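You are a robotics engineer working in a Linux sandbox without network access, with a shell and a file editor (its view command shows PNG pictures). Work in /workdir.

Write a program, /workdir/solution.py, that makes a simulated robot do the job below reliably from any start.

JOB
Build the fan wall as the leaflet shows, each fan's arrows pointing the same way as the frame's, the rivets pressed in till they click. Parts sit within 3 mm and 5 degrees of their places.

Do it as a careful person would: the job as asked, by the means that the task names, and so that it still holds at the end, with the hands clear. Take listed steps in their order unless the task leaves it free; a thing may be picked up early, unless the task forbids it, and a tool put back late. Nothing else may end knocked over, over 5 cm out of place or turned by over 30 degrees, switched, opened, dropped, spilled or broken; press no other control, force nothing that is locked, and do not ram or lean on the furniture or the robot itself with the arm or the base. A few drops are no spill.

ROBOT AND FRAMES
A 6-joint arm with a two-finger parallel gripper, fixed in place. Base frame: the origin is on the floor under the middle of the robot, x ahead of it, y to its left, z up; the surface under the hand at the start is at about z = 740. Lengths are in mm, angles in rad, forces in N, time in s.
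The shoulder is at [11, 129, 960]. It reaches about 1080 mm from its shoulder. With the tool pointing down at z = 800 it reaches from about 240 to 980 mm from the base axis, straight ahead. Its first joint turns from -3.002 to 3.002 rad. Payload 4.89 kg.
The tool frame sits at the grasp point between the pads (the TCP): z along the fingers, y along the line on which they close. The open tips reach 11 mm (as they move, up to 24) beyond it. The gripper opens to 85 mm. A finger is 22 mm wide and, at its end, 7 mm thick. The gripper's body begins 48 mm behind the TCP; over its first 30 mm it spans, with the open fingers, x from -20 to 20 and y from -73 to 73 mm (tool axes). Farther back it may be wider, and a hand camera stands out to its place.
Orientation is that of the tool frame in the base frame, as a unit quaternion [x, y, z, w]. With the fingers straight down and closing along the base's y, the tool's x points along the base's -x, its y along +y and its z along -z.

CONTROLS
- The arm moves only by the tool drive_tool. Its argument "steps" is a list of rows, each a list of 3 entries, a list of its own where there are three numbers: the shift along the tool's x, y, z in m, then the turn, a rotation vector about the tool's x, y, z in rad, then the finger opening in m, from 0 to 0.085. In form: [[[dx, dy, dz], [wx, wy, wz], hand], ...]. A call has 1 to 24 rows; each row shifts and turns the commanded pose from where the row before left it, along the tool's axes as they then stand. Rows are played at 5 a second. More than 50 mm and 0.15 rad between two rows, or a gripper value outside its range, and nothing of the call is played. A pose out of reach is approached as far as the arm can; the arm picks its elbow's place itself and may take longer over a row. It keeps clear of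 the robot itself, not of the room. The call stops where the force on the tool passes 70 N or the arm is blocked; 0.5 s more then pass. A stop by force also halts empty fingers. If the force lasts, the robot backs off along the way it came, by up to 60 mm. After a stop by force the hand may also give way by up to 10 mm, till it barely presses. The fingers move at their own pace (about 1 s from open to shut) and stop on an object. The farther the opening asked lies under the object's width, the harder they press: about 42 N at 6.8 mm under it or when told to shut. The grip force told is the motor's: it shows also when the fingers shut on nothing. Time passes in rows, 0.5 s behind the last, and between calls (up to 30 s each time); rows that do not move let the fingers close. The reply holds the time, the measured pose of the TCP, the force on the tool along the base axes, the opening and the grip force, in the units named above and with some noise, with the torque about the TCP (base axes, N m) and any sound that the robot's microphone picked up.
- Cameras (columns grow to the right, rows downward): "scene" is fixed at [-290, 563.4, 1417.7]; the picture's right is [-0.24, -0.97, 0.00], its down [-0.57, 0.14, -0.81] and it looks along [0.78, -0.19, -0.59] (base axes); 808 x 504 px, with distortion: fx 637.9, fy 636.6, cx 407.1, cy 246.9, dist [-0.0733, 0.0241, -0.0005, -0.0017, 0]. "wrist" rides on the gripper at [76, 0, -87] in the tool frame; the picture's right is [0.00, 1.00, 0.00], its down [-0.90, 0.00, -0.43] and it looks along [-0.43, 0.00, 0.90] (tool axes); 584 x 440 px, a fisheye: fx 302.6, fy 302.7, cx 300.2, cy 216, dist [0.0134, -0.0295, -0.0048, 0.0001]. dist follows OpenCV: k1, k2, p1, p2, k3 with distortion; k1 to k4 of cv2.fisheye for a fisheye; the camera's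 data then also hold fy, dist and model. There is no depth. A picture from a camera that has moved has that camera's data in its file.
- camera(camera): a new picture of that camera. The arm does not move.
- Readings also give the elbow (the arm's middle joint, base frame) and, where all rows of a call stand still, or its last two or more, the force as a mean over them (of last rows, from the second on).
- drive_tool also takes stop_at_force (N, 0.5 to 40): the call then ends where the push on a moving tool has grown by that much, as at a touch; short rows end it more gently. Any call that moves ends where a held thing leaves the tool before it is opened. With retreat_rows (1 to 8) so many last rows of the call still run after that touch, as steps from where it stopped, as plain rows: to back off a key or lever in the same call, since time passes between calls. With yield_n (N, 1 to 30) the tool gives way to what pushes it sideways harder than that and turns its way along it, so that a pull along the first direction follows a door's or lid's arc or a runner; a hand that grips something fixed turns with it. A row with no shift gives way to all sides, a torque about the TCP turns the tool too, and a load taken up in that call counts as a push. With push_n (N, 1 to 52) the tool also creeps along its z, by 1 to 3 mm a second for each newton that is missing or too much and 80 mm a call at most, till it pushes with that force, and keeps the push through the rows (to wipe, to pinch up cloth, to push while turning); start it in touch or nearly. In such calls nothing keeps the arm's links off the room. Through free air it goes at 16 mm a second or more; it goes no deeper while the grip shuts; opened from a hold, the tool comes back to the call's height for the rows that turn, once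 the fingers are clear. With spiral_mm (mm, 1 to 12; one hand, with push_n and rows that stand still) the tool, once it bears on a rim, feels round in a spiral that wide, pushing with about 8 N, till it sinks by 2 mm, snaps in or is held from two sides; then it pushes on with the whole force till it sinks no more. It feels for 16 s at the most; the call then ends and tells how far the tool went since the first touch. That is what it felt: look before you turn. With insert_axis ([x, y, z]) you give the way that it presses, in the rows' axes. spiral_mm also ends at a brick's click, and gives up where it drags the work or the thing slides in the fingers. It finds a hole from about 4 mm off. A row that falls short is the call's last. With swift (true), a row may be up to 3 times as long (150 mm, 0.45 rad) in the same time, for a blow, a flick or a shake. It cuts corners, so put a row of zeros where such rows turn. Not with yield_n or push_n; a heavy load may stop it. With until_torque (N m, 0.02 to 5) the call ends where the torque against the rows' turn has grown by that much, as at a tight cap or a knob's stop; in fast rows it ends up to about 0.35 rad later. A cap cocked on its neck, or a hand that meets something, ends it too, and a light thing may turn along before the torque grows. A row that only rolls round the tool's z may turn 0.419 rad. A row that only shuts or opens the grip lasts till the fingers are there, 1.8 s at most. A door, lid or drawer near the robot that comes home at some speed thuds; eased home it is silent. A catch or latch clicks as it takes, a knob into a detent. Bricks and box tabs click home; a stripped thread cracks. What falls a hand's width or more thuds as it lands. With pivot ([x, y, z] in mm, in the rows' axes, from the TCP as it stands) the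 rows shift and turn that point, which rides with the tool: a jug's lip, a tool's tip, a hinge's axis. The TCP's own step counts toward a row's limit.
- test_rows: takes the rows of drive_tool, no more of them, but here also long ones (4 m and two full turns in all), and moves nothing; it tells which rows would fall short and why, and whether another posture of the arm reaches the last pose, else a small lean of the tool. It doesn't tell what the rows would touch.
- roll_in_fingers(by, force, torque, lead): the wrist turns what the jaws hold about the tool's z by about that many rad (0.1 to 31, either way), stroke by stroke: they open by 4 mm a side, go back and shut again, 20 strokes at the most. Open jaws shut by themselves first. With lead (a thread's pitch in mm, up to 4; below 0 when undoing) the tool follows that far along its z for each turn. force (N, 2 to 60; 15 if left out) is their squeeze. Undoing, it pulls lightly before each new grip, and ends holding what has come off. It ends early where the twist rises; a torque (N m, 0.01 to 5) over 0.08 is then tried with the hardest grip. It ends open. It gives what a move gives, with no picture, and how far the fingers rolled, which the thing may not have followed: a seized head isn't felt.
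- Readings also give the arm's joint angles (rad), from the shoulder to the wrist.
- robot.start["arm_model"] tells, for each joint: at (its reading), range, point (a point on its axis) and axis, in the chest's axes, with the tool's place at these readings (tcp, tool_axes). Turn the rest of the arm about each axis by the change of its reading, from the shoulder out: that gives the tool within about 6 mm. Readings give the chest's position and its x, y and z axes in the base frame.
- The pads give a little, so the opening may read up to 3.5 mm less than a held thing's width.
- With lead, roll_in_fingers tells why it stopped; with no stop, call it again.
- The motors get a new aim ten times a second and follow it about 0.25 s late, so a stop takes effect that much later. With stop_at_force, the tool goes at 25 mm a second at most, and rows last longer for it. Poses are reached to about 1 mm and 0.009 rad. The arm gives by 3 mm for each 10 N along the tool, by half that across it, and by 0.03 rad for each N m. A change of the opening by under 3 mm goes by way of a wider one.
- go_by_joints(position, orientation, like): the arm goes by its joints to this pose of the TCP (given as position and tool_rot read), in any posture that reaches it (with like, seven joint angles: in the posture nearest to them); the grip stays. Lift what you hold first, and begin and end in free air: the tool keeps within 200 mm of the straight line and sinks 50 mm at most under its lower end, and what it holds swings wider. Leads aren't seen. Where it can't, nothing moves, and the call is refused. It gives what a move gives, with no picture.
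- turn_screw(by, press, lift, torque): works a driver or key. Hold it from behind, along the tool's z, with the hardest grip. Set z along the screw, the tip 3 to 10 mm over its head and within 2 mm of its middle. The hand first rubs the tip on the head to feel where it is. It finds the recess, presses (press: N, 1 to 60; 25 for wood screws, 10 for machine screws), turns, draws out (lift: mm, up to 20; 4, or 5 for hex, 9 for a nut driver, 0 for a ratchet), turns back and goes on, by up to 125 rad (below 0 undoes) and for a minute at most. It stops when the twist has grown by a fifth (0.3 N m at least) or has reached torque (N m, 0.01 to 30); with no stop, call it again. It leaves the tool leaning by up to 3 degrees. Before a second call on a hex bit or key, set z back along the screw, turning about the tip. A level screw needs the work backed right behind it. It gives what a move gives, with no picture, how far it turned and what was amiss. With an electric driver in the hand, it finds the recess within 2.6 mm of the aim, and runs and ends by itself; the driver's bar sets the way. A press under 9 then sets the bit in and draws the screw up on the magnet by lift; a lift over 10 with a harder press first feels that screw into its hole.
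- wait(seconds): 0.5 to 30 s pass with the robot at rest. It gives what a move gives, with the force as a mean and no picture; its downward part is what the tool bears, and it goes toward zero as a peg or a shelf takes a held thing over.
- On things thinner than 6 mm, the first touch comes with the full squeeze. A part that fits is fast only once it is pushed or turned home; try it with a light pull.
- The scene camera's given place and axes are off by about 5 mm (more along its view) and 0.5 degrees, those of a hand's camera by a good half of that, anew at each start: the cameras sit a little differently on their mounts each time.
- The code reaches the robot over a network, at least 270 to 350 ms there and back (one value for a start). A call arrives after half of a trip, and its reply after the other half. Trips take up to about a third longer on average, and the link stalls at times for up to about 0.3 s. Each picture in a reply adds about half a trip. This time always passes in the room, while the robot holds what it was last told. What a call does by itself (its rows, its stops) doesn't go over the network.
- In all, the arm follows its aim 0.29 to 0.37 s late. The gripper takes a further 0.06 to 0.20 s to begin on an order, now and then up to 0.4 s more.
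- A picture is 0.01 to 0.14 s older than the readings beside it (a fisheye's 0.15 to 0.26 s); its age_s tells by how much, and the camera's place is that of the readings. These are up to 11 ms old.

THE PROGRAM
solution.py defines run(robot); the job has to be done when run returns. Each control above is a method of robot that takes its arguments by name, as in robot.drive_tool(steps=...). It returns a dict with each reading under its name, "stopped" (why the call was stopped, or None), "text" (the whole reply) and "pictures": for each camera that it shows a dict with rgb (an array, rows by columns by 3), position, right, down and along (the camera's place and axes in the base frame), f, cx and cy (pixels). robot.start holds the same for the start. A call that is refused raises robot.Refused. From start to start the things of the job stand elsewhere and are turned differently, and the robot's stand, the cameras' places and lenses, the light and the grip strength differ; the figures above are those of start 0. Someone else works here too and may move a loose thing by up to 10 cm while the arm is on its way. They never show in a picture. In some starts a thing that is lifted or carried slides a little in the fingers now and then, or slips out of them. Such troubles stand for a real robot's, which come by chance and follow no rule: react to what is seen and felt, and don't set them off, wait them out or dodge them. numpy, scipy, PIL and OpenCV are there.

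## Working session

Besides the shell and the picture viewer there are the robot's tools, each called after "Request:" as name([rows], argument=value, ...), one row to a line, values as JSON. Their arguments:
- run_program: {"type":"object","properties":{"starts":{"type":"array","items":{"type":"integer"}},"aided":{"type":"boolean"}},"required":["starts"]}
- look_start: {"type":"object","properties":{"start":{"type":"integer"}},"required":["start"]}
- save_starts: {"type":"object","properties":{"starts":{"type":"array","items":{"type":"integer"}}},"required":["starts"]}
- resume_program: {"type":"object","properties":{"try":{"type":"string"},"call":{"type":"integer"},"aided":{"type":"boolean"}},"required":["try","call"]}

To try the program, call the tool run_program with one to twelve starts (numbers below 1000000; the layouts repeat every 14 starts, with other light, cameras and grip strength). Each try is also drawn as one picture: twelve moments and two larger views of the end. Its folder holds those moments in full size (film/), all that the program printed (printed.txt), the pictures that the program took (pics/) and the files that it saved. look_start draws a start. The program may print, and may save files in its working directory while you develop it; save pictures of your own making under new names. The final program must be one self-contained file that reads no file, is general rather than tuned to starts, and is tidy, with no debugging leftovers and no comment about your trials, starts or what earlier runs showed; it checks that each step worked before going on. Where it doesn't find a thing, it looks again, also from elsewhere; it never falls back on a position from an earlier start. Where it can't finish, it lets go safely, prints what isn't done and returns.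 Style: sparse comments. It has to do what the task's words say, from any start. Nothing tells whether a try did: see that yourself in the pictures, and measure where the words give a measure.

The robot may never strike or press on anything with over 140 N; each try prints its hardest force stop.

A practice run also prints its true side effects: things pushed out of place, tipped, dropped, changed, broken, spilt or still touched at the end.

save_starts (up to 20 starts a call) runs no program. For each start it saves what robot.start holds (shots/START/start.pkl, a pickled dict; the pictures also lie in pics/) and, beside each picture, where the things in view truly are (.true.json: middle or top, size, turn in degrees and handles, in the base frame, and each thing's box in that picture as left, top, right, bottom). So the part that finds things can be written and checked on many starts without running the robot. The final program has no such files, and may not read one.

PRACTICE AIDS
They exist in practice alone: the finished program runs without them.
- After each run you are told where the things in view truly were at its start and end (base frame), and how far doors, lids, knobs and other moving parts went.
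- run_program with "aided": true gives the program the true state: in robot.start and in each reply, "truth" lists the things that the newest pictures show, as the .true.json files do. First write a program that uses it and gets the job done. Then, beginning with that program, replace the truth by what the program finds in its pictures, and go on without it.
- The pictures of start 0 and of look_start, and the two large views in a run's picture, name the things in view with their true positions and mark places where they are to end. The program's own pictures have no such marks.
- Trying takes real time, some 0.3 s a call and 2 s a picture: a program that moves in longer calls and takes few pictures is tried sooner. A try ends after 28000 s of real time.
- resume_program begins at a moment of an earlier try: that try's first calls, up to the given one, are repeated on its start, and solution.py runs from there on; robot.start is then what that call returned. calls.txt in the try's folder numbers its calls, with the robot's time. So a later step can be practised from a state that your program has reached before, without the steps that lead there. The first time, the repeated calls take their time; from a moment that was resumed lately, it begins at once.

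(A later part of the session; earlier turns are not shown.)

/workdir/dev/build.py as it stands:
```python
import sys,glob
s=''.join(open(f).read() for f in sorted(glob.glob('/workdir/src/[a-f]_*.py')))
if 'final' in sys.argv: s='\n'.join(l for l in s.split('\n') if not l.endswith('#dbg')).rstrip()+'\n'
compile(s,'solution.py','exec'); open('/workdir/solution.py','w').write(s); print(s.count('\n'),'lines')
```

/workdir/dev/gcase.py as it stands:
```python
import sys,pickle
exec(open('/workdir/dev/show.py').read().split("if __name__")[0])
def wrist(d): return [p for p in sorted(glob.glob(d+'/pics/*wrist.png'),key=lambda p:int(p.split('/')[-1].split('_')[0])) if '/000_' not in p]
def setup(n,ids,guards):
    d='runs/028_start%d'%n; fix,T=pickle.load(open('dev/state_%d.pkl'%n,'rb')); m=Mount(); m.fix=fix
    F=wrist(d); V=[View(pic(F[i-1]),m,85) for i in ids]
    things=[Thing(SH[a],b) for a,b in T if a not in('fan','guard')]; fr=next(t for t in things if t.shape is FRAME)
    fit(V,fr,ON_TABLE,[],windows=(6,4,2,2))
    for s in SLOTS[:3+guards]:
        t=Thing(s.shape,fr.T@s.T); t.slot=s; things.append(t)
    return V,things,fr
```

```bash
cd /workdir; sed -n 400,870p src/e_job.py
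```

```text
        return min(seats, key=lambda seat: seat.cost)

    def plan(self, slot, margin):
        """A part, a grip, and the stopover that is needed if that grip doesn't suit the part's place."""
        shape, parts = slot.shape, self.loose(slot.shape)
        boxes, final, picks = self.obstacles(*parts), {}, []
        for grip in (g for g in shape.grips if g.exact):
            seats = self.seats(slot, grip.T, grip.width, boxes)
            if seats:
                final[grip] = seats
        for part in parts:
            if shape is RIVET:
                part.T = max((part.T @ twin for twin in shape.twins), key=lambda T: T[2, 0])
            boxes = self.obstacles(part)
            missed = [grip for place, grip in self.misses if norm(place - part.T[:3, 3]) < 25]
            for grip in shape.grips:
                rating = self.rate_pick(part.T, grip, boxes, margin)
                if rating < np.inf:
                    cost = grip.cost + rating + len(missed) + 4 * missed.count(grip)
                    picks.append((cost - 40 * part.askew, part, grip, rating))
        picks.sort(key=lambda p: p[0])
        least, best = np.inf, None
        for cost, part, grip, rating in (p for p in picks if p[2] in final):
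            cost += self.best_seat(final[grip], part.T @ grip.T).cost + 8 * (rating > 7)
            if cost < least:
                least, best = cost, (part, grip, None)
        wanted = {grip: grip.cost + 1.5 + min(seat.cost for seat in seats) for grip, seats in final.items()}
        for detour, way, onward in self.detours(shape, wanted):
            spots = {}
            for cost, part, grip, _ in islice((p for p in picks if laying(shape, way, p[2]) is not None), 40):
                if cost + detour < least:
                    if part not in spots:
                        spots[part] = list(islice(self.spots(part, way, onward), 120))
                    stop = self.stopover(part, grip, way, spots[part])
                    if stop:
                        least, best = cost + detour, (part, grip, stop)
        return best

    @staticmethod
    def detours(shape, wanted):
        """Ways to lay a part down, each with the cost of going on from there and the grips to go on with."""
        ways = dict(enumerate(STOPOVERS[shape]))
        while wanted:
            further = {}
            for i, way in list(ways.items()):
                onward = [g for g in sorted(wanted, key=wanted.get) if (way @ g.T)[2, 2] < -0.6
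                          and lowest(way @ g.T, hand_balls(g.width)) > 0.5]
                if onward:
                    cost = 12 + 2 * min(i, 2) + wanted[onward[0]]
                    yield cost, ways.pop(i), [g for g in onward[:12] if wanted[g] < wanted[onward[0]] + 5]
                    for g in shape.grips:
                        if laying(shape, way, g) is not None:
                            further[g] = min(further.get(g, np.inf), cost + g.cost)
            wanted = further

    def spots(self, part, way, onward=()):
        """Free places and turns on the mat, near ones first, from which one of these grips can take the part."""
        boxes, here = self.obstacles(part), part.T[:3, 3] * (1, 1, 0) + TABLE * Z

        def room(balls):
            return min(self.room_on_mat(balls) + 5, clearance(balls, boxes), 100)

        places = [here + (x, y, 0) for x, y in product(range(-600, 601, 30), repeat=2)]
        places = [(room(np.r_[p, 0][None]), p) for p in places if 450 < norm((p - self.arm.base)[:2]) < 860]
        places = sorted((p for p in places if p[0] > 35), key=lambda p: norm(p[1] - here) - 4 * p[0])
        for (_, place), yaw in product(places[:150], deg(np.arange(0, 360, 15))):
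            T = level(place, bearing(part.T[:3, 0]) + yaw)
            if room(placed(T @ way, part.shape.balls)) > 20 and (
                    not onward or any(self.rate_pick(T @ way, g, boxes, 12) < 5.5 for g in onward)):
                yield T

    def stopover(self, part, grip, way, spots):
        """The pose in which this grip lets the part go at one of the spots, and the pose it then rests in."""
        release, boxes = laying(part.shape, way, grip), self.obstacles(part)
        start = part.T @ grip.T
        for spot in sorted(spots, key=lambda s: apart(s @ release @ grip.T, start) @ np.array([1, 60])):
            if self.rate_pick(spot @ release, grip, boxes, 12) < 7:
                return spot @ release, spot @ way
        return None


class Builder(Planner):
    def __init__(self, robot):
        super().__init__(robot)
        self.play = np.eye(4)
        self.grip = self.first_hold = self.source = self.stop = self.mishap = None

    def pick(self, part, grip):
        """Takes the part, unless closer looks call for a new plan."""
        arm = self.arm
        planned, views = part.T, []
        self.misses.append((part.T[:3, 3], grip))
        for height in (45, 0):
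            T = arm.within_reach(shifted(part.T @ grip.T @ pose(-32 * Z), height * Z))
            if views:
                arm.go(T)
            else:
                if grip.opening < arm.opening:
                    self.rise()
                    arm.fingers(grip.opening)
                self.travel(T)
                arm.fingers(grip.opening)
            views.append(self.look())
            if not self.confirm(part, views[-1:]) or not self.confirm(part, views, (2, 2)):
                self.lose(part, 'is not where it was')
            distance, angle = apart(planned, part.T)
            if distance > 8 or angle > 0.15:
                self.misses.pop()
                return
        T = part.T @ grip.T
        arm.settle(T @ pose(-32 * Z if part.shape is not RIVET else -16 * Z), within=0.6 if grip.opening > 80 else 1)
        arm.trouble = part.T[:3, 3]
        if not arm.feel((T - arm.T)[:3, 3] - 2 * T[:3, 2], 7):
            self.lose(part, 'could not be reached')
        arm.settle(T, within=0.7)
        arm.fingers(0)
        log('  grasp', arm.width, grip.width)  #dbg
        low, high = (-3.5, 1.5) if grip.exact else (-6, 6)
        if not low < arm.width - grip.width < high:
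            arm.fingers(grip.opening)
            self.lose(part, 'is not in the fingers')
        self.misses.pop()
        self.held, self.grip, self.width, self.source = part, grip, arm.width, (arm.T, part.T)
        self.hold = self.first_hold = squared(inv(arm.T) @ part.T, inv(grip.T))
        if not arm.feel(20 * Z, 25):
            self.let_go(grip.opening)
            raise Upset(f'the {part.shape.name} is stuck')
        self.check_grip()

    def lose(self, part, why):
        self.things.remove(part)
        self.arm.trouble = part.T[:3, 3]
        raise Upset(f'the {part.shape.name} {why}')

    def measure_hold(self, view):
        """Sees how the part sits in the fingers; tells whether it was seen.

        The picture tells small changes poorly, so the hold is taken to have changed only on good evidence.
        """
        self.check_grip()
        part, axes, others, tip = self.held, view.tool[:3, :3], self.others(), finger_tip(self.width)
        view, cant = copy(view), 0.05 if part.shape is RIVET else 0.004
        view.hand = view.hand[:-len(part.boxes())]

        def attempt(hold, turns):
            trial = part.moved(view.tool @ hold)
            fit([view], trial, (2, 0.3, 2, cant, 0.06 if turns else 0.003, cant), others, axes, (7, 5, 3, 2, 2))
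            return trial

        def is_pinched(trial):
            x, _, z, r = placed(inv(view.tool) @ trial.T, part.shape.balls).T
            return ((abs(x) < 11 + r) & (z - r < tip - 1)).any()

        best = attempt(self.hold, False)
        slides = [pose((x, 0, z)) @ self.first_hold for x in (0, *both(4, 8, 12)) for z in range(-4, 29, 4)]
        turns = [turned(pose((0, 0, z)) @ self.first_hold, Y * a, Z * (tip - depth))
                 for a in (0, *both(*np.arange(0.08, 0.7, 0.08))) for z in (0, 4, 10) for depth in (3, 16)]
        for holds, free, margin in ((slides, False, 0.12), (turns, True, 0.25 if part.shape is RIVET else 0.18)):
            trials = [attempt(hold, free) for hold in holds if best.share < 0.75]
            trials = [t for t in trials if t.share > max(0.6, best.share + margin) and is_pinched(t)
                      and t.support > max(best.support, 12 * free)]
            best = max(trials, key=lambda t: t.support - 0.15 * apart(t.T, part.T)[0], default=best)
        hold = inv(view.tool) @ best.T
        log('  hold', tell(best), 'shift', (hold - self.hold)[:3, 3], round(1000 * rotvec(hold[:3, :3] @ self.hold[:3, :3].T)[1]))  #dbg
        shift, turn = apart(hold, self.hold)
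        if best.share > 0.45:
            sure = turn > 0.03 or part.shape is RIVET
            self.hold = hold if sure else shifted(self.hold, ramp(shift, 0.5, 2.5) * (hold - self.hold)[:3, 3])
        return best.share > 0.45

    def let_go(self, opening):
        arm = self.arm
        self.held.T = arm.T @ self.hold
        self.held = self.stop = None
        arm.fingers(min(opening, 85))
        arm.go(arm.aim @ pose(-20 * Z), step=20)

    def lower(self, T, result):
        """Lowers the held part from 45 mm over this pose of the tool till it touches, and lets go."""
        arm, part = self.arm, self.held
        arm.settle(shifted(T, 45 * Z), within=1.0)
        self.check_grip()
        if arm.sink(T[2, 3] + 10, 4):
            arm.sink(T[2, 3] - 12, 4, 2)
        arm.go(shifted(arm.aim, 0.8 * Z))
        self.let_go(self.grip.opening)
        part.T = result

    def set_down(self, release, result):
        arm, part = self.arm, self.held
        self.travel(arm.within_reach(shifted(release, 45 * Z) @ inv(self.hold)))
        T = release @ inv(self.hold)
        if self.grip.exact or part.shape is not RIVET:
            self.measure_hold(self.look())
        if apart(T, release @ inv(self.hold))[1] < 0.5:
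            T = release @ inv(self.hold)
        self.lower(T, result)
        part.askew = False

    def put_back(self):
        """Sets the held part down on a free place, or else where it came from."""
        part, grip = self.held, Grip(inv(self.hold), self.grip.width, self.grip.opening, exact=self.grip.exact)
        for way in STOPOVERS[part.shape]:
            if laying(part.shape, way, grip) is not None:
                stop = self.stopover(part, grip, way, list(islice(self.spots(part, way), 120)))
                if stop:
                    self.grip = grip
                    return self.set_down(*stop)
        tool, result = self.source
        tool = shifted(tool, Z * max(0, lowest(result, part.shape.balls) - lowest(tool @ self.hold, part.shape.balls)))
        self.travel(self.arm.within_reach(shifted(tool, 45 * Z)))
        self.lower(tool, result)

    def beside(self, T):
        """A pose to one side of the frame, where the held part shows against the mat."""
        relief, boxes = self.relief(), self.obstacles()
        poses = [shifted(T, side + 8 * Z) for side in both(85 * self.frame.T[:3, 1])]

        def cost(P):
            tight = (self.gap(P, self.riding(), boxes) or 0) < 20
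            return relief.harm((P @ self.hold)[:3, 3], 40) + 1200 * tight + 0.6 * norm(P[:3, 3] - self.arm.base)

        return min(poses, key=cost)

    def seat_for(self, slot):
        seats = self.seats(slot, inv(self.hold), self.width, self.obstacles())
        if not seats:
            raise Stuck(f'{slot.name} is out of reach')
        return self.best_seat(seats, self.arm.aim)

    def line_up(self, slot):
        """Brings the held part to its place and measures both."""
        over = shifted(self.frame.T @ self.seat_for(slot).T, Z * (slot.entry + 24)) @ inv(self.hold)
        self.travel(self.arm.within_reach(self.beside(over) if slot.shape is GUARD else over))
        view = self.look()
        if not self.measure_hold(view) and slot.shape is FAN:
            raise Stuck('the fan sits unclearly in the fingers')
        if slot.shape is not RIVET:
            self.track_frame([view])
        elif self.offset(self.rail(), [view]) is None:
            self.find_holes(slot)

    def peck(self, slot, home, clear, short):
        """Lowers the held part from this far over its place till it stops; gives how far it still has to go."""
        arm, force, start = self.arm, ENTRY_FORCE[slot.shape], shifted(home, clear * Z)
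        far = apart(arm.T, start)[0] > 14
        if far:
            self.travel(arm.within_reach(shifted(start, 19 * Z)))
        if not far or arm.feel((start - arm.T)[:3, 3], force):
            arm.settle(start, apply(self.hold, slot.tip))
            self.check_grip()
            if arm.sink(home[2, 3] + max(0, slot.entry - 8), force, 1.5):
                arm.sink(home[2, 3] + (short or (0 if slot.shape is RIVET else -5)), 10)
        self.check_grip()
        return (arm.T - home)[2, 3]

    def insert(self, slot):
        """Feels for the opening, and lets the part go once it is well inside."""
        arm, part = self.arm, self.held
        for pecks in (PECKS[:3], PECKS[:9], PECKS):
            self.line_up(slot)
            seat = self.seat_for(slot)
            place, clear = self.frame.T @ self.play @ seat.T, slot.entry + 5
            home = place @ inv(self.hold)
            across = unit(home[:3, 1] * (1, 1, 0))
            doubt = max(0, apply(home @ self.first_hold, slot.tip)[2] - apply(place, slot.tip)[2])
            enough = slot.entry - 16 - doubt if slot.entry > 50 else slot.entry / 2
            for x, y in pecks:
                left = self.peck(slot, shifted(home, x * np.cross(across, Z) + y * across), clear, seat.short)
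                log('  entry', (x, y), 'left %.1f' % left, 'short', seat.short, 'doubt %.1f' % doubt)  #dbg
                if left < enough:
                    arm.go(shifted(arm.aim, Z * bool(arm.stopped)))
                    self.let_go(self.width + slot.release)
                    part.slot, part.askew, part.T = slot, False, place
                    return
                clear = max(clear, left + 4)
                arm.feel(Z * (clear + 3 - left), 30)
                if left > slot.entry + 3 and pecks is not PECKS:
                    break
        raise Stuck(f'{slot.name} does not go in')

    def rail(self):
        return next(t for t in self.things if t.shape is RAIL and t.slot)

    def offset(self, part, views, height=0.0):
        """How far above its place a fitted part is seen, starting from this height; None if it isn't seen there."""
        trial = part.moved(shifted(part.T, height * Z))
        fit(views, trial, (1.2, 1.2, 2.5, 0.008, 0.008, 0.008), self.others(part))
        log('  offset', height, tell(trial), trial.support, 'off', (trial.T - part.T)[:3, 3])  #dbg
        off = (trial.T - part.T)[:3, 3]
        return off[2] if trial.share > 0.62 and norm(off[:2]) < 2.8 else None

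    def side_views(self, part):
        centre = part.T[:3, 3] * (1, 1, 0) + (TABLE + 85) * Z
        return [v for slant in ((-90, 42, 0), (-90, 12, 30), (-90, 12, -30)) for v in self.peek(centre, 240, *slant)]

    def make_sure(self, part):
        """Checks that a fitted part is home, and pushes it there if it isn't."""
        arm = self.arm
        if part.shape is RIVET:
            part.T = shifted(part.T, Z * (PRESSED - part.T[2, 3]))
            if self.push(part) and arm.snapped:
                return
        else:
            arm.go(arm.within_reach(shifted(arm.aim, 45 * Z)))
            height = self.offset(part, [self.look()])
            if height is not None and height < 2:
                return
        for _ in range(3):
            views = self.side_views(part)
            self.track_frame(views)
            heights = (self.offset(part, views, h) for h in range(0, part.slot.entry + 1, 4))
            height = next((h for h in heights if h is not None), None)
            if height is None:
                break
            if height < 2 and (arm.snapped or part.shape is not RIVET):
                return
            if self.push(part, height) and part.shape is RIVET:
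                return
        self.things.remove(part)
        arm.trouble = part.T[:3, 3]
        raise Upset(f'{part.slot.name} is not in its place')

    def find_holes(self, slot):
        """Sees from above where the rail's holes are, as the rail has some play on its pins."""
        rail = self.rail()
        views = self.peek(apply(self.frame.T, slot.T[:3, 3]), 190, -90)
        self.track_frame(views)
        trial = rail.moved(rail.T)
        fit(views, trial, (0.6, 0.6, 0.05, 0.0005, 0.0005, 0.004), self.others(rail), windows=(3, 2, 2))
        log('  holes', tell(trial), 'off', apply(inv(rail.T), trial.T[:3, 3]))  #dbg
        if trial.share > 0.6:
            rail.T = trial.T
        seat = min((rail.slot.T @ twin for twin in RAIL.twins), key=lambda s: apart(self.frame.T @ s, rail.T)[1])
        self.play = inv(self.frame.T) @ rail.T @ inv(seat)

    def push(self, part, height=8.0):
        """Presses a part home with the shut fingers; tells whether they were stopped at the right height."""
        arm = self.arm
        top = part.T[:3, 3] * (1, 1, 0) + Z * apply(part.T, part.shape.corners)[:, 2].max()
        out, along = bearing(top - arm.base), bearing(self.frame.T[:3, 0])
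        boxes, options = self.obstacles(part), []
        for yaw, tilt in product(along + np.arange(4) * pi / 2, deg([0, 8, 16])):
            R = rot(toward(out - pi / 2) * tilt) @ down(yaw)
            T = pose(top - finger_tip(0) * R[:, 2], R)
            cost = self.rate([T, shifted(T, (height + 17) * Z)], [0], boxes, 1)
            options.append((cost + 15 * tilt + 0.3 * apart(T, arm.aim)[1], T))
        cost, T = min(options, key=lambda o: o[0])
        if cost == np.inf:
            return False
        self.travel(shifted(T, (height + 17) * Z))
        arm.fingers(0)
        arm.settle(shifted(T, (height + 4) * Z), within=0.8)
        for force in (8, 16, 30) if part.shape is RIVET else (8, 16):
            arm.feel(Z * ((T - arm.T)[2, 3] - 7), force, 2.5)
            left = (arm.T - T)[2, 3]
            log('  press', force, 'left %.1f' % left, arm.snapped)  #dbg
            if left < 2 and (arm.snapped or part.shape is not RIVET):
                break
        arm.go(shifted(arm.aim, 25 * Z))
        return -3.5 < left < 2

    def has_fallen_in(self, slot):
        """Tells whether a loose part has dropped into this place, or nearly, and takes it as fitted if so."""
        for part, twin in product(self.loose(slot.shape), slot.shape.twins):
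            seat = self.frame.T @ slot.T @ twin
            if norm((part.T - seat)[:2, 3]) < 4 and abs((part.T - seat)[2, 3]) < 12 and apart(part.T, seat)[1] < 0.2:
                part.slot, part.askew, part.T = slot, False, seat
                return True
        return False

    def fetch(self, slot):
        """Gets a part into the hand in a grip that suits its place, or a step nearer to that."""
        if not self.loose(slot.shape):
            self.hunt(slot.shape, self.middle if self.mishap is None else self.mishap)
        if self.has_fallen_in(slot):
            return
        if slot.shape is RIVET:
            self.find_holes(slot)
        choice = self.plan(slot, 1.0) or self.plan(slot, -2.0)
        if choice is None:
            self.arm.trouble = next((t.T[:3, 3] for t in self.loose(slot.shape)), None)
            raise Stuck(f'no {slot.shape.name} can be taken')
        part, grip, self.stop = choice
        log('  plan', tell(part), 'w', round(grip.width), 'cost %.1f' % grip.cost, 'z', (part.T @ grip.T)[:3, 2], self.stop and self.stop[0][:3, 3])  #dbg
        self.pick(part, grip)

    def recover(self, upset):
        """Gets the hand free and the picture of the table right again."""
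        arm = self.arm
        if self.held and not self.holds():
            self.things.remove(self.held)
            self.held = None
        if self.held and isinstance(upset, Stuck):
            self.put_back()
        elif not self.held and arm.trouble is not None:
            self.mishap = arm.trouble
            arm.go(arm.within_reach(arm.aim @ pose(-30 * Z)))
            self.rise()
            arm.fingers(85)
            self.look_around(self.mishap)
        elif not self.held:
            self.rise()

    def fill(self, slot):
        """Tries until the slot is filled or there is no hope; tells which."""
        upset, stuck = None, 0
        for _ in range(40):
            try:
                if upset:
                    self.recover(upset)
                log('==', slot.name)  #dbg
                upset = self.arm.trouble = None
                part = next((t for t in self.things if t.slot is slot), self.held)
                if part is None:
                    self.fetch(slot)
                elif part.slot:
                    self.make_sure(part)
                    return True
                elif self.stop:
                    self.set_down(*self.stop)
                else:
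                    self.arm.snapped = False
                    self.insert(slot)
            except Upset as error:
                upset, stuck = error, stuck + isinstance(error, Stuck)
                log('!!', upset)  #dbg
                print(slot.name, str(upset)[:40])  #dbg
                if stuck > 3:
                    break
        return False

    def build(self, left):
        """Fills the slots in their order, striking each off the list, up to the first that can't be."""
        try:
            found = self.survey()
        except Upset:
            self.rise()
            found = self.survey()
        while found and left and self.fill(left[0]):
            left.pop(0)

    def withdraw(self):
        """Lets go of what is held, on a free place or else right below, and raises the hand."""
        arm = self.arm
        with suppress(Upset):
            if self.held and self.holds():
                self.put_back()
        with suppress(Upset):
            if self.held and self.holds():
                arm.sink(TABLE, 4)
                self.let_go(self.grip.opening)
        self.held = None
        with suppress(Upset):
            self.rise()


def run(robot):
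    builder, left = Builder(robot), list(SLOTS)
    DBG['b'] = builder  #dbg
    try:
        builder.build(left)
    except Exception as error:
        print('Gave up:', error)
        import traceback; traceback.print_exc()  #dbg
    builder.withdraw()
    if left:
        print('Not done:', ', '.join(slot.name for slot in left))
```

```bash
cd /workdir; cp -r src src_v7; python dev/build.py; cat dev/fake.py | head -80; cat dev/gset.py; cat dev/f.sh dev/s.sh; ls runs | tail -30
```

```text
1943 lines
exec(open('/workdir/dev/lib.py').read())
import pickle
LOG=[]
print_=print
def print(*a,**k): len(a)==2 and a[0] in [s.name for s in SLOTS] or print_(*a,**k)
def log(*a): LOG.append(' '.join(str(np.round(x,1).tolist() if isinstance(x,np.ndarray) else x) for x in a))
def note(r): pass
def seen(*a): pass
def tell(t): return '%s %s'%(t.shape.name,t.T[:3,3].round())
def layout(i):
    T=[]
    fs=[json.load(open(f)) for f in glob.glob('shots/%d/pics/*.true.json'%i)]
    for d in glob.glob('runs/009_start%d/log.json'%(i+14)): fs.append(json.load(open(d)))
    for J in fs:
        for t in (J['things'] if isinstance(J,dict) else J):
            if not any(u['name']==t['name'] and norm(np.subtract(u['centre'],t['centre']))<12 for u in T): T.append(t)
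    R={'fan frame':FRAME_STANDS,'bay fan':FAN_STANDS,'finger guard':GUARD_STANDS,'top rail':RAIL_LIES,'push rivet':RIVET_LIES,'guard rack':RACK_STANDS,'rivet holder':HOLDER_STANDS,'leaflet':LEAFLET_STANDS}
    out=[]
    for t in T:
        if t['name'] not in R: continue
        r=R[t['name']]; y=deg(t['yaw']); p=np.array(t['centre'][:2]+[740.])
        if r is RIVET_LIES: y+=pi/2; p-=9.25*toward(y)
        out.append(Thing(r.shape,level(p,y)@r.T))
    return out
class Fake:
    Refused=ValueError
    def __init__(s,i):
        s.start=pickle.load(open('shots/%d/start.pkl'%i,'rb')); s.T=pose(s.start['position'],Rotation.from_quat(s.start['tool_rot']).as_matrix()); s.rows=0; s.b=None
    def drive_tool(s,steps,**k):
        for d,w,h in steps:
            assert norm(d)<=.05 and norm(w)<=.15,(d,w)
            s.T=s.T@pose(np.array(d)*1000,rot(w)); s.rows+=1
            if not s.b.arm.posture(s.T): log('!! UNREACHABLE',s.T[:3,3])
        return dict(position=s.T[:3,3].copy(),tool_rot=Rotation.from_matrix(s.T[:3,:3]).as_quat(),width=h*1000 or s.b.w,stopped=None,ft_force=[0,0,0],torque=[0,0,0],text='heard: snap')
class B(Builder):
    w=0
    def look(s): return None
    def track_frame(s,*a): pass
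    def confirm(s,*a): return True
    def measure_hold(s,*a): return True
    def offset(s,*a): return 0.0
    def push(s,*a): super().push(*a); return True
    def inspect(s,p): return True
    def room_on_mat(s,p):
        f=s.frame.T; rail=s.rail0; n=f[:3,1]*np.sign(f[:3,1]@(f[:3,3]-s.arm.base))
        return min(100,((p[:,:3]-rail)@n).min()+40)
    def find_holes(s,slot): assert s.peek(apply(s.frame.T, slot.T[:3, 3]), 190, -90)
    def pick(s,part,grip): s.w=grip.width; super().pick(part,grip)
    def set_down(s,*a):
        f=s.arm.sink; s.arm.sink=lambda h,force,step=4: f(h+6,force)
        super().set_down(*a); s.arm.sink=f
    def recount(s,*a): raise SystemError('no plan')
    def views_of(s,*a): return [1]
    def survey(s):
        s.arm.fingers(85); s.ahead=bearing(s.frame.T[:3,3]-s.arm.base); s.middle=(s.arm.base+720*toward(s.ahead))*(1,1,0)+TABLE*Z
        g=Plan([],s.middle,700,5,[]).grid; s.chart=Chart(g); f=s.frame.T; n=f[:3,1]*np.sign(f[:3,1]@(f[:3,3]-s.arm.base)); s.inland=np.maximum(0,(g-s.rail0)@n+90).astype(np.float32)
        s.sweep(); c=s.frame.T[:3,3]+50*Z
        n=[len(s.peek(c,270,y)) for y in (120,30,-60,-150)]+[len(s.peek(c,280,-90,35))]
        if min(n)==0: log('!! cal',n)
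        return True
def go(i,things=None):
    r=Fake(i); b=r.b=B(r); b.things=things or layout(i); b.frame=next(t for t in b.things if t.shape is FRAME); b.rail0=next(t for t in b.things if t.shape is RAIL).T[:3,3]
    go.b=b; LOG.clear(); t0=time.time()
    try: left=list(SLOTS); b.build(left); left=[s.name for s in left]
    except SystemError as e: left=[l for l in LOG if l.startswith('==')][-1]+' no plan; loose %s'%[tell(t) for t in b.things if not t.slot and t.shape in (FAN,GUARD,RIVET)]
    print(i,'left',left[:1] if isinstance(left,list) else left[:75],'rows',r.rows,'%.0fs'%(time.time()-t0),'stops',sum(l.startswith('  plan') and not l.endswith('None') for l in LOG),'short',[l.split()[3] for l in LOG if l.startswith('  travel') and 'short 0.0' not in l],[l for l in LOG if '!!' in l][:3])
if __name__=='__main__':
    for i in map(int,sys.argv[1].split(',')):
        T=layout(i)
        if 'tumble' in sys.argv:
            rng=np.random.default_rng(i); seen_=set()
            for t in T:
                R=[r for r in RESTS[8:] if r.shape is t.shape]
                if R and (t.shape not in seen_):
                    seen_.add(t.shape); r=R[rng.integers(len(R))]; w=rng.integers(len(r.ways))
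                    for k in range(300):
                        p=t.T[:3,3]*(1,1,0)+740*Z+np.r_[rng.normal(0,k/2+1,2),0]*(t.shape is not RAIL)
                        u=Thing(r.shape,level(p,rng.uniform(0,7) if t.shape is not RAIL else bearing(t.T[:3,0]))@r.ways[w])
                        if clearance(placed(u.T,u.shape.balls),pack(boxes_of([o for o in T if o is not t])))>8 and 500<norm(p[:2])<880: t.T=u.T; print('  ',t.shape.name,RESTS.index(r),w,end=''); break
        go(i,T)
# cases: (name, views, known things, centre, true centre, true tilt)
exec(open('/workdir/dev/gcase.py').read())
def logged(run,n,count=4):
    d='runs/'+run; V=[]
    for i in range(n,n+count):
        v,T,l=state(d,i); V.append(v)
    L,_=load(d); U=[u for k in range(n,n+count) for u in L[k-1]['truth'] if u['name']=='finger guard']
    known=[apply(t.T,(0,0,8.5)) for t in T if t.shape is GUARD]
    U=[u for u in U if all(norm(k-u['centre'])>6 for k in known)]
    return run+':%d'%n,V,T,U and U[-1]
def cases():
    for ids in ((36,37,38,39),(47,48,49,50),(51,52,53,54)):
        V,T,fr=setup(217,ids,2); yield '217:%d'%ids[0],V,T,dict(centre=[500,487,792],tilt=8)
    for ids,g in (((39,40,41,42),0),):
        V,T,fr=setup(219,ids,g); yield '219:%d'%ids[0],V,T,dict(centre=[495,572,786],tilt=20)
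    for a in (('022_start2054',27),('015_start0',58,3),('015_start3',40),('018_start34',35),('019_start40',31),('020_start47',33),('020_start47',46),('021_start7059',42),('026_start108',35)):
        try: yield logged(*a)
        except Exception as e: print('skip',a,repr(e))
def err(T,u): return norm(apply(T,(0,0,8.5))-u['centre'])
#!/bin/bash
# usage: f.sh RUN FROM TO
sed -n "/^== $2/,/^== ${3:-zzz}/p" runs/$1/log.txt | grep -E "==|!!|plan|askew|hold |entry|seated|offset|press|>>|stock|holes${4:+|$4}" | uniq | sed -e 's/the commanded pose is now the measured one//' | cut -c1-175
#!/bin/bash
# short story of runs: s.sh '017_*'
for r in runs/$1; do echo "# $r"; grep -E "^==|entry|!!|press" $r/log.txt | uniq | sed -e 's/ short 0 doubt.*//' -e 's/  entry (0, 0) left /e/' -e 's/  entry //' -e 's/ left /:/' -e 's/stopped in row \([0-9]*\): the held thing left.*/SLIP\1/' -e 's/  press 8/p/' -e 's/ True//' -e 's/== \(.\)[a-z]* /|\1/' | cut -c1-60 | tr '\n' ' ' | sed -e 's/\(|[a-z][0-9]\) \1/\1/g'; echo; done
022_start103
022_start104
022_start105
022_start106
022_start107
022_start109
022_start2054
025_start0
026_start102
026_start108
026_start111
026_start112
026_start113
026_start114
026_start115
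026_start124
027_start210
027_start211
027_start212
027_start213
027_start214
027_start215
027_start216
028_start217
028_start218
028_start219
028_start220
028_start221
028_start222
028_start223
```

```bash
cd /workdir; timeout 400 python dev/fake.py 0,3,11; cat dev/ed.py; sed -i "s/^DROPS, ZONE, CHANCE = .*/DROPS, ZONE, CHANCE = {'guard': 4}, 75, 0.25; del SLOTS[6:]  #dbg/" src/f_dbg.py; python dev/build.py
```

```text
0 left [] rows 1564 14s stops 1 short [] []
3 left [] rows 1656 14s stops 2 short [] []
11 left [] rows 1702 14s stops 3 short [] []
A,B,C,D,E,F=['/workdir/src/'+n for n in ('a_geometry.py','b_shapes.py','c_vision.py','d_arm.py','e_job.py','f_dbg.py')]
def sub(path, old, new):
    s=open(path).read()
    assert s.count(old)==1, (path, s.count(old), old[:70])
    open(path,'w').write(s.replace(old,new))
def span(path, first, nxt, new):
    s=open(path).read()
    assert s.count(first)==1, (path, s.count(first), first)
    i=s.index(first); j=s.index(nxt,i+1) if nxt else len(s)
    open(path,'w').write(s[:i]+new+s[j:])
1943 lines
```

Request:
run_program(starts=[217,219,230,231,232,233], aided=true)

```text
start 217: the program ran to its end; ended at 1147 s after 557 calls; force stops 0; side effects: none; picture: runs/029_start217/film.png
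truly, at the start (base frame, mm): fan frame middle [452.0, 577.0, 787.0], turned -45.0 degrees; bay fan middle [178.0, 736.0, 780.0], turned 149.0 degrees; finger guard middle [674.0, 352.0, 794.0], turned -42.0 degrees; bay fan middle [283.0, 759.0, 780.0], turned -153.0 degrees; finger guard middle [704.0, 385.0, 794.0], turned -42.0 degrees; bay fan middle [301.0, 864.0, 780.0], turned 131.0 degrees; finger guard middle [734.0, 419.0, 794.0], turned -42.0 degrees; top rail middle [266.0, 499.0, 758.0], turned -43.0 degrees; push rivet middle [506.0, 229.0, 748.0], turned 73.0 degrees; push rivet middle [559.0, 356.0, 748.0], turned 136.0 degrees; push rivet middle [782.0, 262.0, 748.0], turned 128.0 degrees; push rivet middle [618.0, 420.0, 748.0], turned 150.0 degrees; rivet holder middle [590.0, 237.0, 753.0], turned -45.0 degrees
truly, at the end (base frame, mm): fan frame middle [452.0, 577.0, 787.0], turned -45.0 degrees; bay fan middle [461.0, 585.0, 784.0], turned -45.0 degrees; finger guard middle [511.0, 498.0, 792.0], turned -45.0 degrees; bay fan middle [391.0, 654.0, 784.0], turned -45.0 degrees; finger guard middle [372.0, 636.0, 792.0], turned 135.0 degrees; bay fan middle [529.0, 517.0, 784.0], turned -45.0 degrees; finger guard middle [442.0, 567.0, 792.0], turned -45.0 degrees; top rail middle [266.0, 499.0, 758.0], turned -43.0 degrees; push rivet middle [506.0, 229.0, 748.0], turned 73.0 degrees; push rivet middle [559.0, 356.0, 748.0], turned 136.0 degrees; push rivet middle [782.0, 262.0, 748.0], turned 128.0 degrees; push rivet middle [618.0, 420.0, 748.0], turned 150.0 degrees; guard rack middle [704.0, 385.0, 749.0], turned -42.0 degrees; leaflet middle [685.0, 720.0, 873.0], turned -32.0 degrees; rivet holder middle [590.0, 237.0, 753.0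], turned -45.0 degrees
fan 2 stopped in row 23: the held thing left t
guard 1 forced: the held thing left the tool
guard 1 the guard is not where it was
guard 1 the guard is not where it was
guard 1 forced: the held thing left the tool
guard 1 forced: the held thing left the tool
guard 1 forced: the held thing left the tool

start 219: the program ran to its end; ended at 1022 s after 452 calls; force stops 0; side effects: none; picture: runs/029_start219/film.png
truly, at the start (base frame, mm): fan frame middle [522.0, 479.0, 787.0], turned -45.0 degrees; bay fan middle [393.0, 677.0, 780.0], turned 25.0 degrees; finger guard middle [728.0, 264.0, 794.0], turned -47.0 degrees; bay fan middle [249.0, 675.0, 780.0], turned 168.0 degrees; finger guard middle [760.0, 295.0, 794.0], turned -47.0 degrees; bay fan middle [395.0, 841.0, 780.0], turned 160.0 degrees; finger guard middle [793.0, 325.0, 794.0], turned -47.0 degrees; top rail middle [412.0, 394.0, 758.0], turned 124.0 degrees; push rivet middle [690.0, 444.0, 748.0], turned 27.0 degrees; push rivet middle [665.0, 85.0, 748.0], turned -82.0 degrees; push rivet middle [889.0, 484.0, 748.0], turned 21.0 degrees; push rivet middle [639.0, 284.0, 748.0], turned 55.0 degrees
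truly, at the end (base frame, mm): fan frame middle [522.0, 480.0, 787.0], turned -45.0 degrees; bay fan middle [600.0, 419.0, 784.0], turned -45.0 degrees; finger guard middle [442.0, 538.0, 792.0], turned -45.0 degrees; bay fan middle [462.0, 557.0, 784.0], turned -45.0 degrees; finger guard middle [659.0, 428.0, 780.0], turned 45.0 degrees; bay fan middle [530.0, 489.0, 784.0], turned -45.0 degrees; finger guard middle [478.0, 582.0, 792.0], turned -48.0 degrees; top rail middle [412.0, 394.0, 758.0], turned 124.0 degrees; push rivet middle [713.0, 420.0, 755.0], turned 45.0 degrees; push rivet middle [665.0, 85.0, 748.0], turned -82.0 degrees; push rivet middle [889.0, 484.0, 748.0], turned 21.0 degrees; push rivet middle [639.0, 284.0, 748.0], turned 55.0 degrees; guard rack middle [760.0, 294.0, 749.0], turned -47.0 degrees; rivet holder middle [661.0, 166.0, 753.0], turned -45.0 degrees; leaflet middle [685.0, 727.0, 873.0], turned -57.0 degrees
guard 1 forced: the held thing left the tool
guard 1 forced: the held thing left the tool
guard 1 forced: the held thing left the tool
guard 1 forced: the held thing left the tool
guard 2 no guard can be taken
guard 2 no guard can be taken
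guard 2 no guard can be taken
guard 2 no guard can be taken
Not done: guard 2, guard 3

start 230: the program ran to its end; ended at 956 s after 482 calls; force stops 0; side effects: none; picture: runs/029_start230/film.png
truly, at the start (base frame, mm): fan frame middle [546.0, 499.0, 787.0], turned 135.0 degrees; bay fan middle [255.0, 509.0, 780.0], turned 74.0 degrees; finger guard middle [701.0, 243.0, 794.0], turned -51.0 degrees; bay fan middle [296.0, 676.0, 780.0], turned 120.0 degrees; finger guard middle [736.0, 271.0, 794.0], turned -51.0 degrees; bay fan middle [349.0, 814.0, 780.0], turned -52.0 degrees; finger guard middle [771.0, 299.0, 794.0], turned -51.0 degrees; top rail middle [452.0, 364.0, 758.0], turned -52.0 degrees; push rivet middle [604.0, 122.0, 748.0], turned -176.0 degrees; push rivet middle [915.0, 287.0, 748.0], turned -125.0 degrees; push rivet middle [874.0, 263.0, 748.0], turned 10.0 degrees; push rivet middle [560.0, 187.0, 748.0], turned 46.0 degrees
truly, at the end (base frame, mm): fan frame middle [546.0, 499.0, 787.0], turned 135.0 degrees; bay fan middle [537.0, 491.0, 784.0], turned 135.0 degrees; finger guard middle [556.0, 510.0, 792.0], turned -45.0 degrees; bay fan middle [607.0, 421.0, 784.0], turned 135.0 degrees; finger guard middle [625.0, 440.0, 792.0], turned -45.0 degrees; bay fan middle [468.0, 561.0, 784.0], turned 135.0 degrees; finger guard middle [487.0, 579.0, 792.0], turned -45.0 degrees; top rail middle [452.0, 364.0, 758.0], turned -52.0 degrees; push rivet middle [604.0, 122.0, 748.0], turned -176.0 degrees; push rivet middle [915.0, 287.0, 748.0], turned -125.0 degrees; push rivet middle [874.0, 263.0, 748.0], turned 10.0 degrees; push rivet middle [560.0, 187.0, 748.0], turned 46.0 degrees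; leaflet middle [707.0, 708.0, 873.0], turned -53.0 degrees
guard 1 forced: the held thing left the tool
guard 1 forced: the held thing left the tool
guard 1 forced: the held thing left the tool
guard 1 forced: the held thing left the tool

start 231: the program ran to its end; ended at 1237 s after 596 calls; force stops 0; side effects: none; picture: runs/029_start231/film.png
truly, at the start (base frame, mm): fan frame middle [452.0, 577.0, 787.0], turned -45.0 degrees; bay fan middle [178.0, 736.0, 780.0], turned 149.0 degrees; finger guard middle [674.0, 352.0, 794.0], turned -42.0 degrees; bay fan middle [283.0, 759.0, 780.0], turned -153.0 degrees; finger guard middle [704.0, 385.0, 794.0], turned -42.0 degrees; bay fan middle [301.0, 864.0, 780.0], turned 131.0 degrees; finger guard middle [734.0, 419.0, 794.0], turned -42.0 degrees; top rail middle [266.0, 499.0, 758.0], turned -43.0 degrees; push rivet middle [506.0, 229.0, 748.0], turned 73.0 degrees; push rivet middle [559.0, 356.0, 748.0], turned 136.0 degrees; push rivet middle [782.0, 262.0, 748.0], turned 128.0 degrees; push rivet middle [618.0, 420.0, 748.0], turned 150.0 degrees
truly, at the end (base frame, mm): fan frame middle [452.0, 577.0, 787.0], turned -45.0 degrees; bay fan middle [460.0, 585.0, 784.0], turned -45.0 degrees; finger guard middle [372.0, 636.0, 792.0], turned 135.0 degrees; bay fan middle [392.0, 655.0, 784.0], turned -45.0 degrees; finger guard middle [441.0, 567.0, 792.0], turned 135.0 degrees; bay fan middle [529.0, 516.0, 784.0], turned -45.0 degrees; finger guard middle [510.0, 498.0, 792.0], turned -45.0 degrees; top rail middle [266.0, 499.0, 758.0], turned -43.0 degrees; push rivet middle [506.0, 229.0, 748.0], turned 73.0 degrees; push rivet middle [528.0, 384.0,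 749.0], turned 138.0 degrees; push rivet middle [782.0, 262.0, 748.0], turned 128.0 degrees; push rivet middle [618.0, 420.0, 748.0], turned 150.0 degrees; guard rack middle [704.0, 385.0, 749.0], turned -42.0 degrees; leaflet middle [685.0, 720.0, 873.0], turned -32.0 degrees; rivet holder middle [590.0, 237.0, 753.0], turned -45.0 degrees
guard 1 forced: the held thing left the tool
guard 1 no clear way
guard 1 no clear way
guard 1 forced: the held thing left the tool
guard 1 forced: the held thing left the tool
guard 1 stopped in row 8: the held thing left th
guard 2 the guard is not where it was
guard 2 forced: the held thing left the tool

start 232: the program ran to its end; ended at 1066 s after 537 calls; force stops 0; side effects: none; picture: runs/029_start232/film.png
truly, at the start (base frame, mm): fan frame middle [419.0, 499.0, 787.0], turned -49.0 degrees; bay fan middle [212.0, 683.0, 780.0], turned -29.0 degrees; finger guard middle [683.0, 214.0, 794.0], turned -9.0 degrees; bay fan middle [276.0, 741.0, 780.0], turned -33.0 degrees; finger guard middle [690.0, 258.0, 794.0], turned -9.0 degrees; bay fan middle [332.0, 830.0, 780.0], turned -108.0 degrees; finger guard middle [698.0, 303.0, 794.0], turned -9.0 degrees; top rail middle [325.0, 405.0, 758.0], turned 143.0 degrees; push rivet middle [552.0, 306.0, 748.0], turned -19.0 degrees; push rivet middle [633.0, 373.0, 748.0], turned -64.0 degrees; push rivet middle [466.0, 198.0, 748.0], turned 41.0 degrees; push rivet middle [502.0, 152.0, 748.0], turned 31.0 degrees; leaflet middle [647.0, 609.0, 873.0], turned -48.0 degrees
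truly, at the end (base frame, mm): fan frame middle [419.0, 499.0, 787.0], turned -49.0 degrees; bay fan middle [428.0, 507.0, 784.0], turned -49.0 degrees; finger guard middle [344.0, 563.0, 792.0], turned 131.0 degrees; bay fan middle [492.0, 433.0, 784.0], turned -49.0 degrees; finger guard middle [472.0, 415.0, 792.0], turned -49.0 degrees; bay fan middle [364.0, 581.0, 784.0], turned -49.0 degrees; finger guard middle [408.0, 489.0, 792.0], turned -49.0 degrees; top rail middle [325.0, 405.0, 758.0], turned 143.0 degrees; push rivet middle [552.0, 306.0, 748.0], turned -19.0 degrees; push rivet middle [633.0, 373.0, 748.0], turned -64.0 degrees; push rivet middle [466.0, 198.0, 748.0], turned 41.0 degrees; push rivet middle [502.0, 152.0, 748.0], turned 31.0 degrees; leaflet middle [648.0, 610.0, 873.0], turned -48.0 degrees; rivet holder middle [590.0, 166.0, 753.0], turned -45.0 degrees; guard rack middle [690.0, 258.0, 749.0], turned -9.0 degrees
guard 1 forced: the held thing left the tool
guard 1 forced: the held thing left the tool
guard 1 forced: the held thing left the tool
guard 1 forced: the held thing left the tool

start 233: the program ran to its end; ended at 1358 s after 652 calls; force stops 0; side effects: none; picture: runs/029_start233/film.png
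truly, at the start (base frame, mm): fan frame middle [522.0, 479.0, 787.0], turned -45.0 degrees; bay fan middle [393.0, 677.0, 780.0], turned 25.0 degrees; finger guard middle [728.0, 264.0, 794.0], turned -47.0 degrees; bay fan middle [249.0, 675.0, 780.0], turned 168.0 degrees; finger guard middle [760.0, 295.0, 794.0], turned -47.0 degrees; bay fan middle [395.0, 841.0, 780.0], turned 160.0 degrees; finger guard middle [793.0, 325.0, 794.0], turned -47.0 degrees; top rail middle [412.0, 394.0, 758.0], turned 124.0 degrees; push rivet middle [690.0, 444.0, 748.0], turned 27.0 degrees; push rivet middle [665.0, 85.0, 748.0], turned -82.0 degrees; push rivet middle [889.0, 484.0, 748.0], turned 21.0 degrees; push rivet middle [639.0, 284.0, 748.0], turned 55.0 degrees
truly, at the end (base frame, mm): fan frame middle [521.0, 479.0, 787.0], turned -45.0 degrees; bay fan middle [599.0, 419.0, 784.0], turned -45.0 degrees; finger guard middle [580.0, 399.0, 792.0], turned -45.0 degrees; bay fan middle [460.0, 556.0, 784.0], turned -45.0 degrees; finger guard middle [511.0, 469.0, 792.0], turned -45.0 degrees; bay fan middle [530.0, 487.0, 784.0], turned -45.0 degrees; finger guard middle [442.0, 538.0, 792.0], turned -45.0 degrees; top rail middle [412.0, 394.0, 758.0], turned 124.0 degrees; push rivet middle [690.0, 444.0, 748.0], turned 27.0 degrees; push rivet middle [665.0, 85.0, 748.0], turned -82.0 degrees; push rivet middle [889.0, 484.0, 748.0], turned 21.0 degrees; push rivet middle [639.0, 284.0, 748.0], turned 55.0 degrees; guard rack middle [760.0, 295.0, 749.0], turned -47.0 degrees; rivet holder middle [661.0, 166.0, 753.0], turned -45.0 degrees; leaflet middle [685.0, 727.0, 873.0], turned -57.0 degrees
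guard 1 forced: the held thing left the tool
guard 1 forced: the held thing left the tool
guard 1 forced: the held thing left the tool
guard 1 forced: the held thing left the tool
guard 1 stopped in row 1: the held thing left th
guard 1 the frame had to be looked for
guard 1 the frame had to be looked for
guard 1 the frame had to be looked for
guard 1 the frame had to be looked for
guard 1 the frame had to be looked for
guard 1 the frame had to be looked for
guard 1 the frame had to be looked for
guard 1 the frame had to be looked for
```

```bash
cd /workdir; dev/f.sh 029_start219 "guard 1" "" "grille|DROP|confirm guard" | tail -80
```

```text
== guard 1
  plan guard(0) q0.77 [792.9, 325.0, 794.5] truth[0.6, -0.8, -0.4] tilt 0 w 5 cost 0.0 z [0.0, 0.0, -1.0] None
  confirm guard(0) q0.85 [792.9, 325.4, 794.5] truth[0.6, -1.2, -0.4] tilt 0 moved 0.4 
  confirm guard(0) q0.85 [792.9, 325.4, 794.5] truth[0.6, -1.2, -0.4] tilt 0 moved 0.0 
  confirm guard(0) q0.84 [792.9, 325.5, 794.5] truth[0.6, -1.3, -0.4] tilt 0 moved 0.1 
  confirm guard(0) q0.84 [792.9, 325.5, 794.5] truth[0.6, -1.3, -0.4] tilt 0 moved 0.0 
== guard 1
  DROP guard [-98.0, 70.8, 157.0] 0.2
!! forced: the held thing left the tool
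  grille 3.43 guard(askew 18) q0.68 [483.0, 584.5, 786.3] truth[0.4, -0.3, 0.7] tilt 18 [(26, 1), (31, 0), (42, 1), (140, 1)]
== guard 1
  plan guard(askew 18) q0.68 [483.0, 584.5, 786.3] truth[0.4, -0.3, 0.7] tilt 18 w 26 cost 8.0 z [-0.3, -0.2, -0.9] None
  confirm guard(askew 18) q0.60 [483.2, 584.6, 786.3] truth[0.3, -0.4, 0.8] tilt 18 moved 0.1 
  confirm guard(askew 17) q0.53 [483.1, 584.6, 786.3] truth[0.3, -0.4, 0.8] tilt 18 moved 0.0 
  confirm guard(askew 17) q0.63 [483.0, 584.9, 786.3] truth[0.5, -0.7, 0.8] tilt 18 moved 0.3 
  confirm guard(askew 17) q0.61 [483.1, 584.7, 786.3] truth[0.4, -0.5, 0.8] tilt 18 moved 0.2 
== guard 1
  DROP guard [-102.1, 50.5, 88.3] 0.0
!! forced: the held thing left the tool
  grille 0.57 guard(askew 139) q0.18 [455.1, 588.2, 791.7] truth[23.4, -7.0, 0.4] tilt 9 [(-176, 1), (-193, 1), (-194, 1), (-153, 1)]
  askew guard(askew 70) q0.26 [257.5, 378.0, 792.4] truth[221.0, 203.2, -0.4] tilt 9 -101
== guard 1
  plan guard(0) q0.83 [760.5, 294.4, 794.5] truth[0.0, -0.3, -0.5] tilt 0 w 5 cost 0.0 z [-0.0, 0.0, -1.0] None
  confirm guard(0) q0.93 [760.2, 294.2, 794.5] truth[0.3, -0.1, -0.5] tilt 0 moved 0.4 
  confirm guard(0) q0.93 [760.2, 294.2, 794.5] truth[0.3, -0.1, -0.5] tilt 0 moved 0.0 
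  confirm guard(0) q0.85 [759.9, 294.4, 794.5] truth[0.6, -0.2, -0.5] tilt 0 moved 0.4 
  confirm guard(0) q0.90 [760.0, 294.4, 794.5] truth[0.5, -0.2, -0.5] tilt 0 moved 0.1 
== guard 1
  DROP guard [192.0, 65.9, 85.5] 0.2
!! forced: the held thing left the tool
  confirm guard(0) q0.62 [728.0, 263.6, 794.5] truth[0.5, -0.4, -0.5] tilt 0 moved 0.6 
  grille 0.44 guard(askew 103) q0.13 [593.3, 382.0, 803.4] truth[67.2, 46.2, -23.4] tilt 90 [(-205, 1), (-205, 1), (-247, 1), (-251, 1)]
  askew guard(askew 154) q0.42 [659.9, 430.0, 784.1] truth[0.6, -1.9, -4.1] tilt 90 -45
== guard 1
  plan guard(0) q0.77 [728.0, 263.6, 794.5] truth[0.5, -0.4, -0.5] tilt 0 w 5 cost 0.0 z [0.0, 0.0, -1.0] None
  confirm guard(0) q0.79 [728.9, 262.4, 794.5] truth[-0.4, 0.7, -0.4] tilt 0 moved 1.5 
  confirm guard(0) q0.79 [728.9, 262.4, 794.5] truth[-0.4, 0.7, -0.4] tilt 0 moved 0.0 
  confirm guard(0) q0.84 [728.8, 262.3, 794.5] truth[-0.3, 0.9, -0.4] tilt 0 moved 0.2 
  confirm guard(0) q0.82 [728.9, 262.3, 794.5] truth[-0.4, 0.8, -0.4] tilt 0 moved 0.1 
== guard 1
  DROP guard [171.7, 78.9, 85.3] 0.0
!! forced: the held thing left the tool
  grille 6.45 guard(askew 89) q0.82 [666.4, 499.8, 743.0] truth[0.1, -0.6, -0.9] tilt 90 [(157, 1), (124, 1), (197, 1), (242, 1)]
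  askew guard(askew 90) q0.74 [659.2, 427.5, 779.2] truth[0.3, -0.4, 0.8] tilt 90 186
  stock guard(askew 90) q0.74 [659.2, 427.5, 779.2] truth[0.3, -0.4, 0.8] tilt 90 186
  stock rivet(180) q0.85 [713.5, 419.6, 755.5] truth[-0.0, -0.5, -0.4] tilt 180 155
== guard 1
  plan guard(90) q0.82 [666.3, 500.0, 742.5] truth[0.2, -0.8, -0.4] tilt 90 w 26 cost 8.0 z [0.3, -0.5, -0.8] None
  confirm guard(90) q1.00 [666.8, 499.5, 742.5] truth[-0.3, -0.3, -0.4] tilt 90 moved 0.8 
  confirm guard(90) q1.00 [666.8, 499.5, 742.5] truth[-0.3, -0.3, -0.4] tilt 90 moved 0.0 
  confirm guard(90) q0.89 [667.0, 499.7, 742.5] truth[-0.5, -0.5, -0.4] tilt 90 moved 0.2 
  confirm guard(90) q0.95 [666.9, 499.6, 742.5] truth[-0.4, -0.4, -0.4] tilt 90 moved 0.1 
== guard 1
  hold guard(0) q0.22 [502.5, 597.4, 905.3] truth[1.0, 0.7, 0.8] tilt 0 shift [1.0, 0.3, -0.8] 0
  entry (0, 0) left 0.2 short 0 doubt 0.0
== guard 1
  offset 0.0 guard(0) q0.75 [442.8, 537.5, 791.6] truth[-0.3, -0.3, 0.5] tilt 0 14.0 off [-0.5, -0.3, -0.3]
== guard 2
!! no guard can be taken
  confirm guard(askew 90) q0.81 [659.1, 427.5, 779.2] truth[0.4, -0.4, 0.8] tilt 90 moved 0.1 
  grille 0.65 guard(askew 77) q0.17 [477.7, 579.9, 803.2] truth[0.8, 1.2, -11.1] tilt 9 [(-183, 1), (-165, 1), (-191, 1), (-195, 1)]
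  askew guard(askew 68) q0.22 [566.4, 462.4, 860.9] truth[93.1, -35.3, -80.8] tilt 90 -182
== guard 2
!! no guard can be taken
  confirm guard(askew 90) q0.81 [659.0, 427.6, 779.0] truth[0.5, -0.5, 0.9] tilt 90 moved 0.3 
  grille 0.70 guard(askew 125) q0.19 [479.8, 578.1, 794.8] truth[-1.3, 3.0, -2.8] tilt 9 [(-87, 1), (-104, 1), (-94, 1), (-70, 1)]
  askew guard(askew 91) q0.21 [516.3, 495.4, 828.1] truth[-73.8, 41.7, -36.1] tilt 0 -147
== guard 2
!! no guard can be taken
  confirm guard(askew 90) q0.77 [659.1, 427.5, 779.0] truth[0.4, -0.4, 1.0] tilt 90 moved 0.2 
  grille 0.58 guard(askew 124) q0.14 [475.7, 582.6, 796.1] truth[2.8, -1.5, -4.1] tilt 9 [(-117, 1), (-125, 1), (-146, 1), (-147, 1)]
  askew guard(askew 96) q0.31 [513.2, 113.3, 744.9] truth[146.3, 313.8, 35.1] tilt 90 -107
== guard 2
!! no guard can be taken
```

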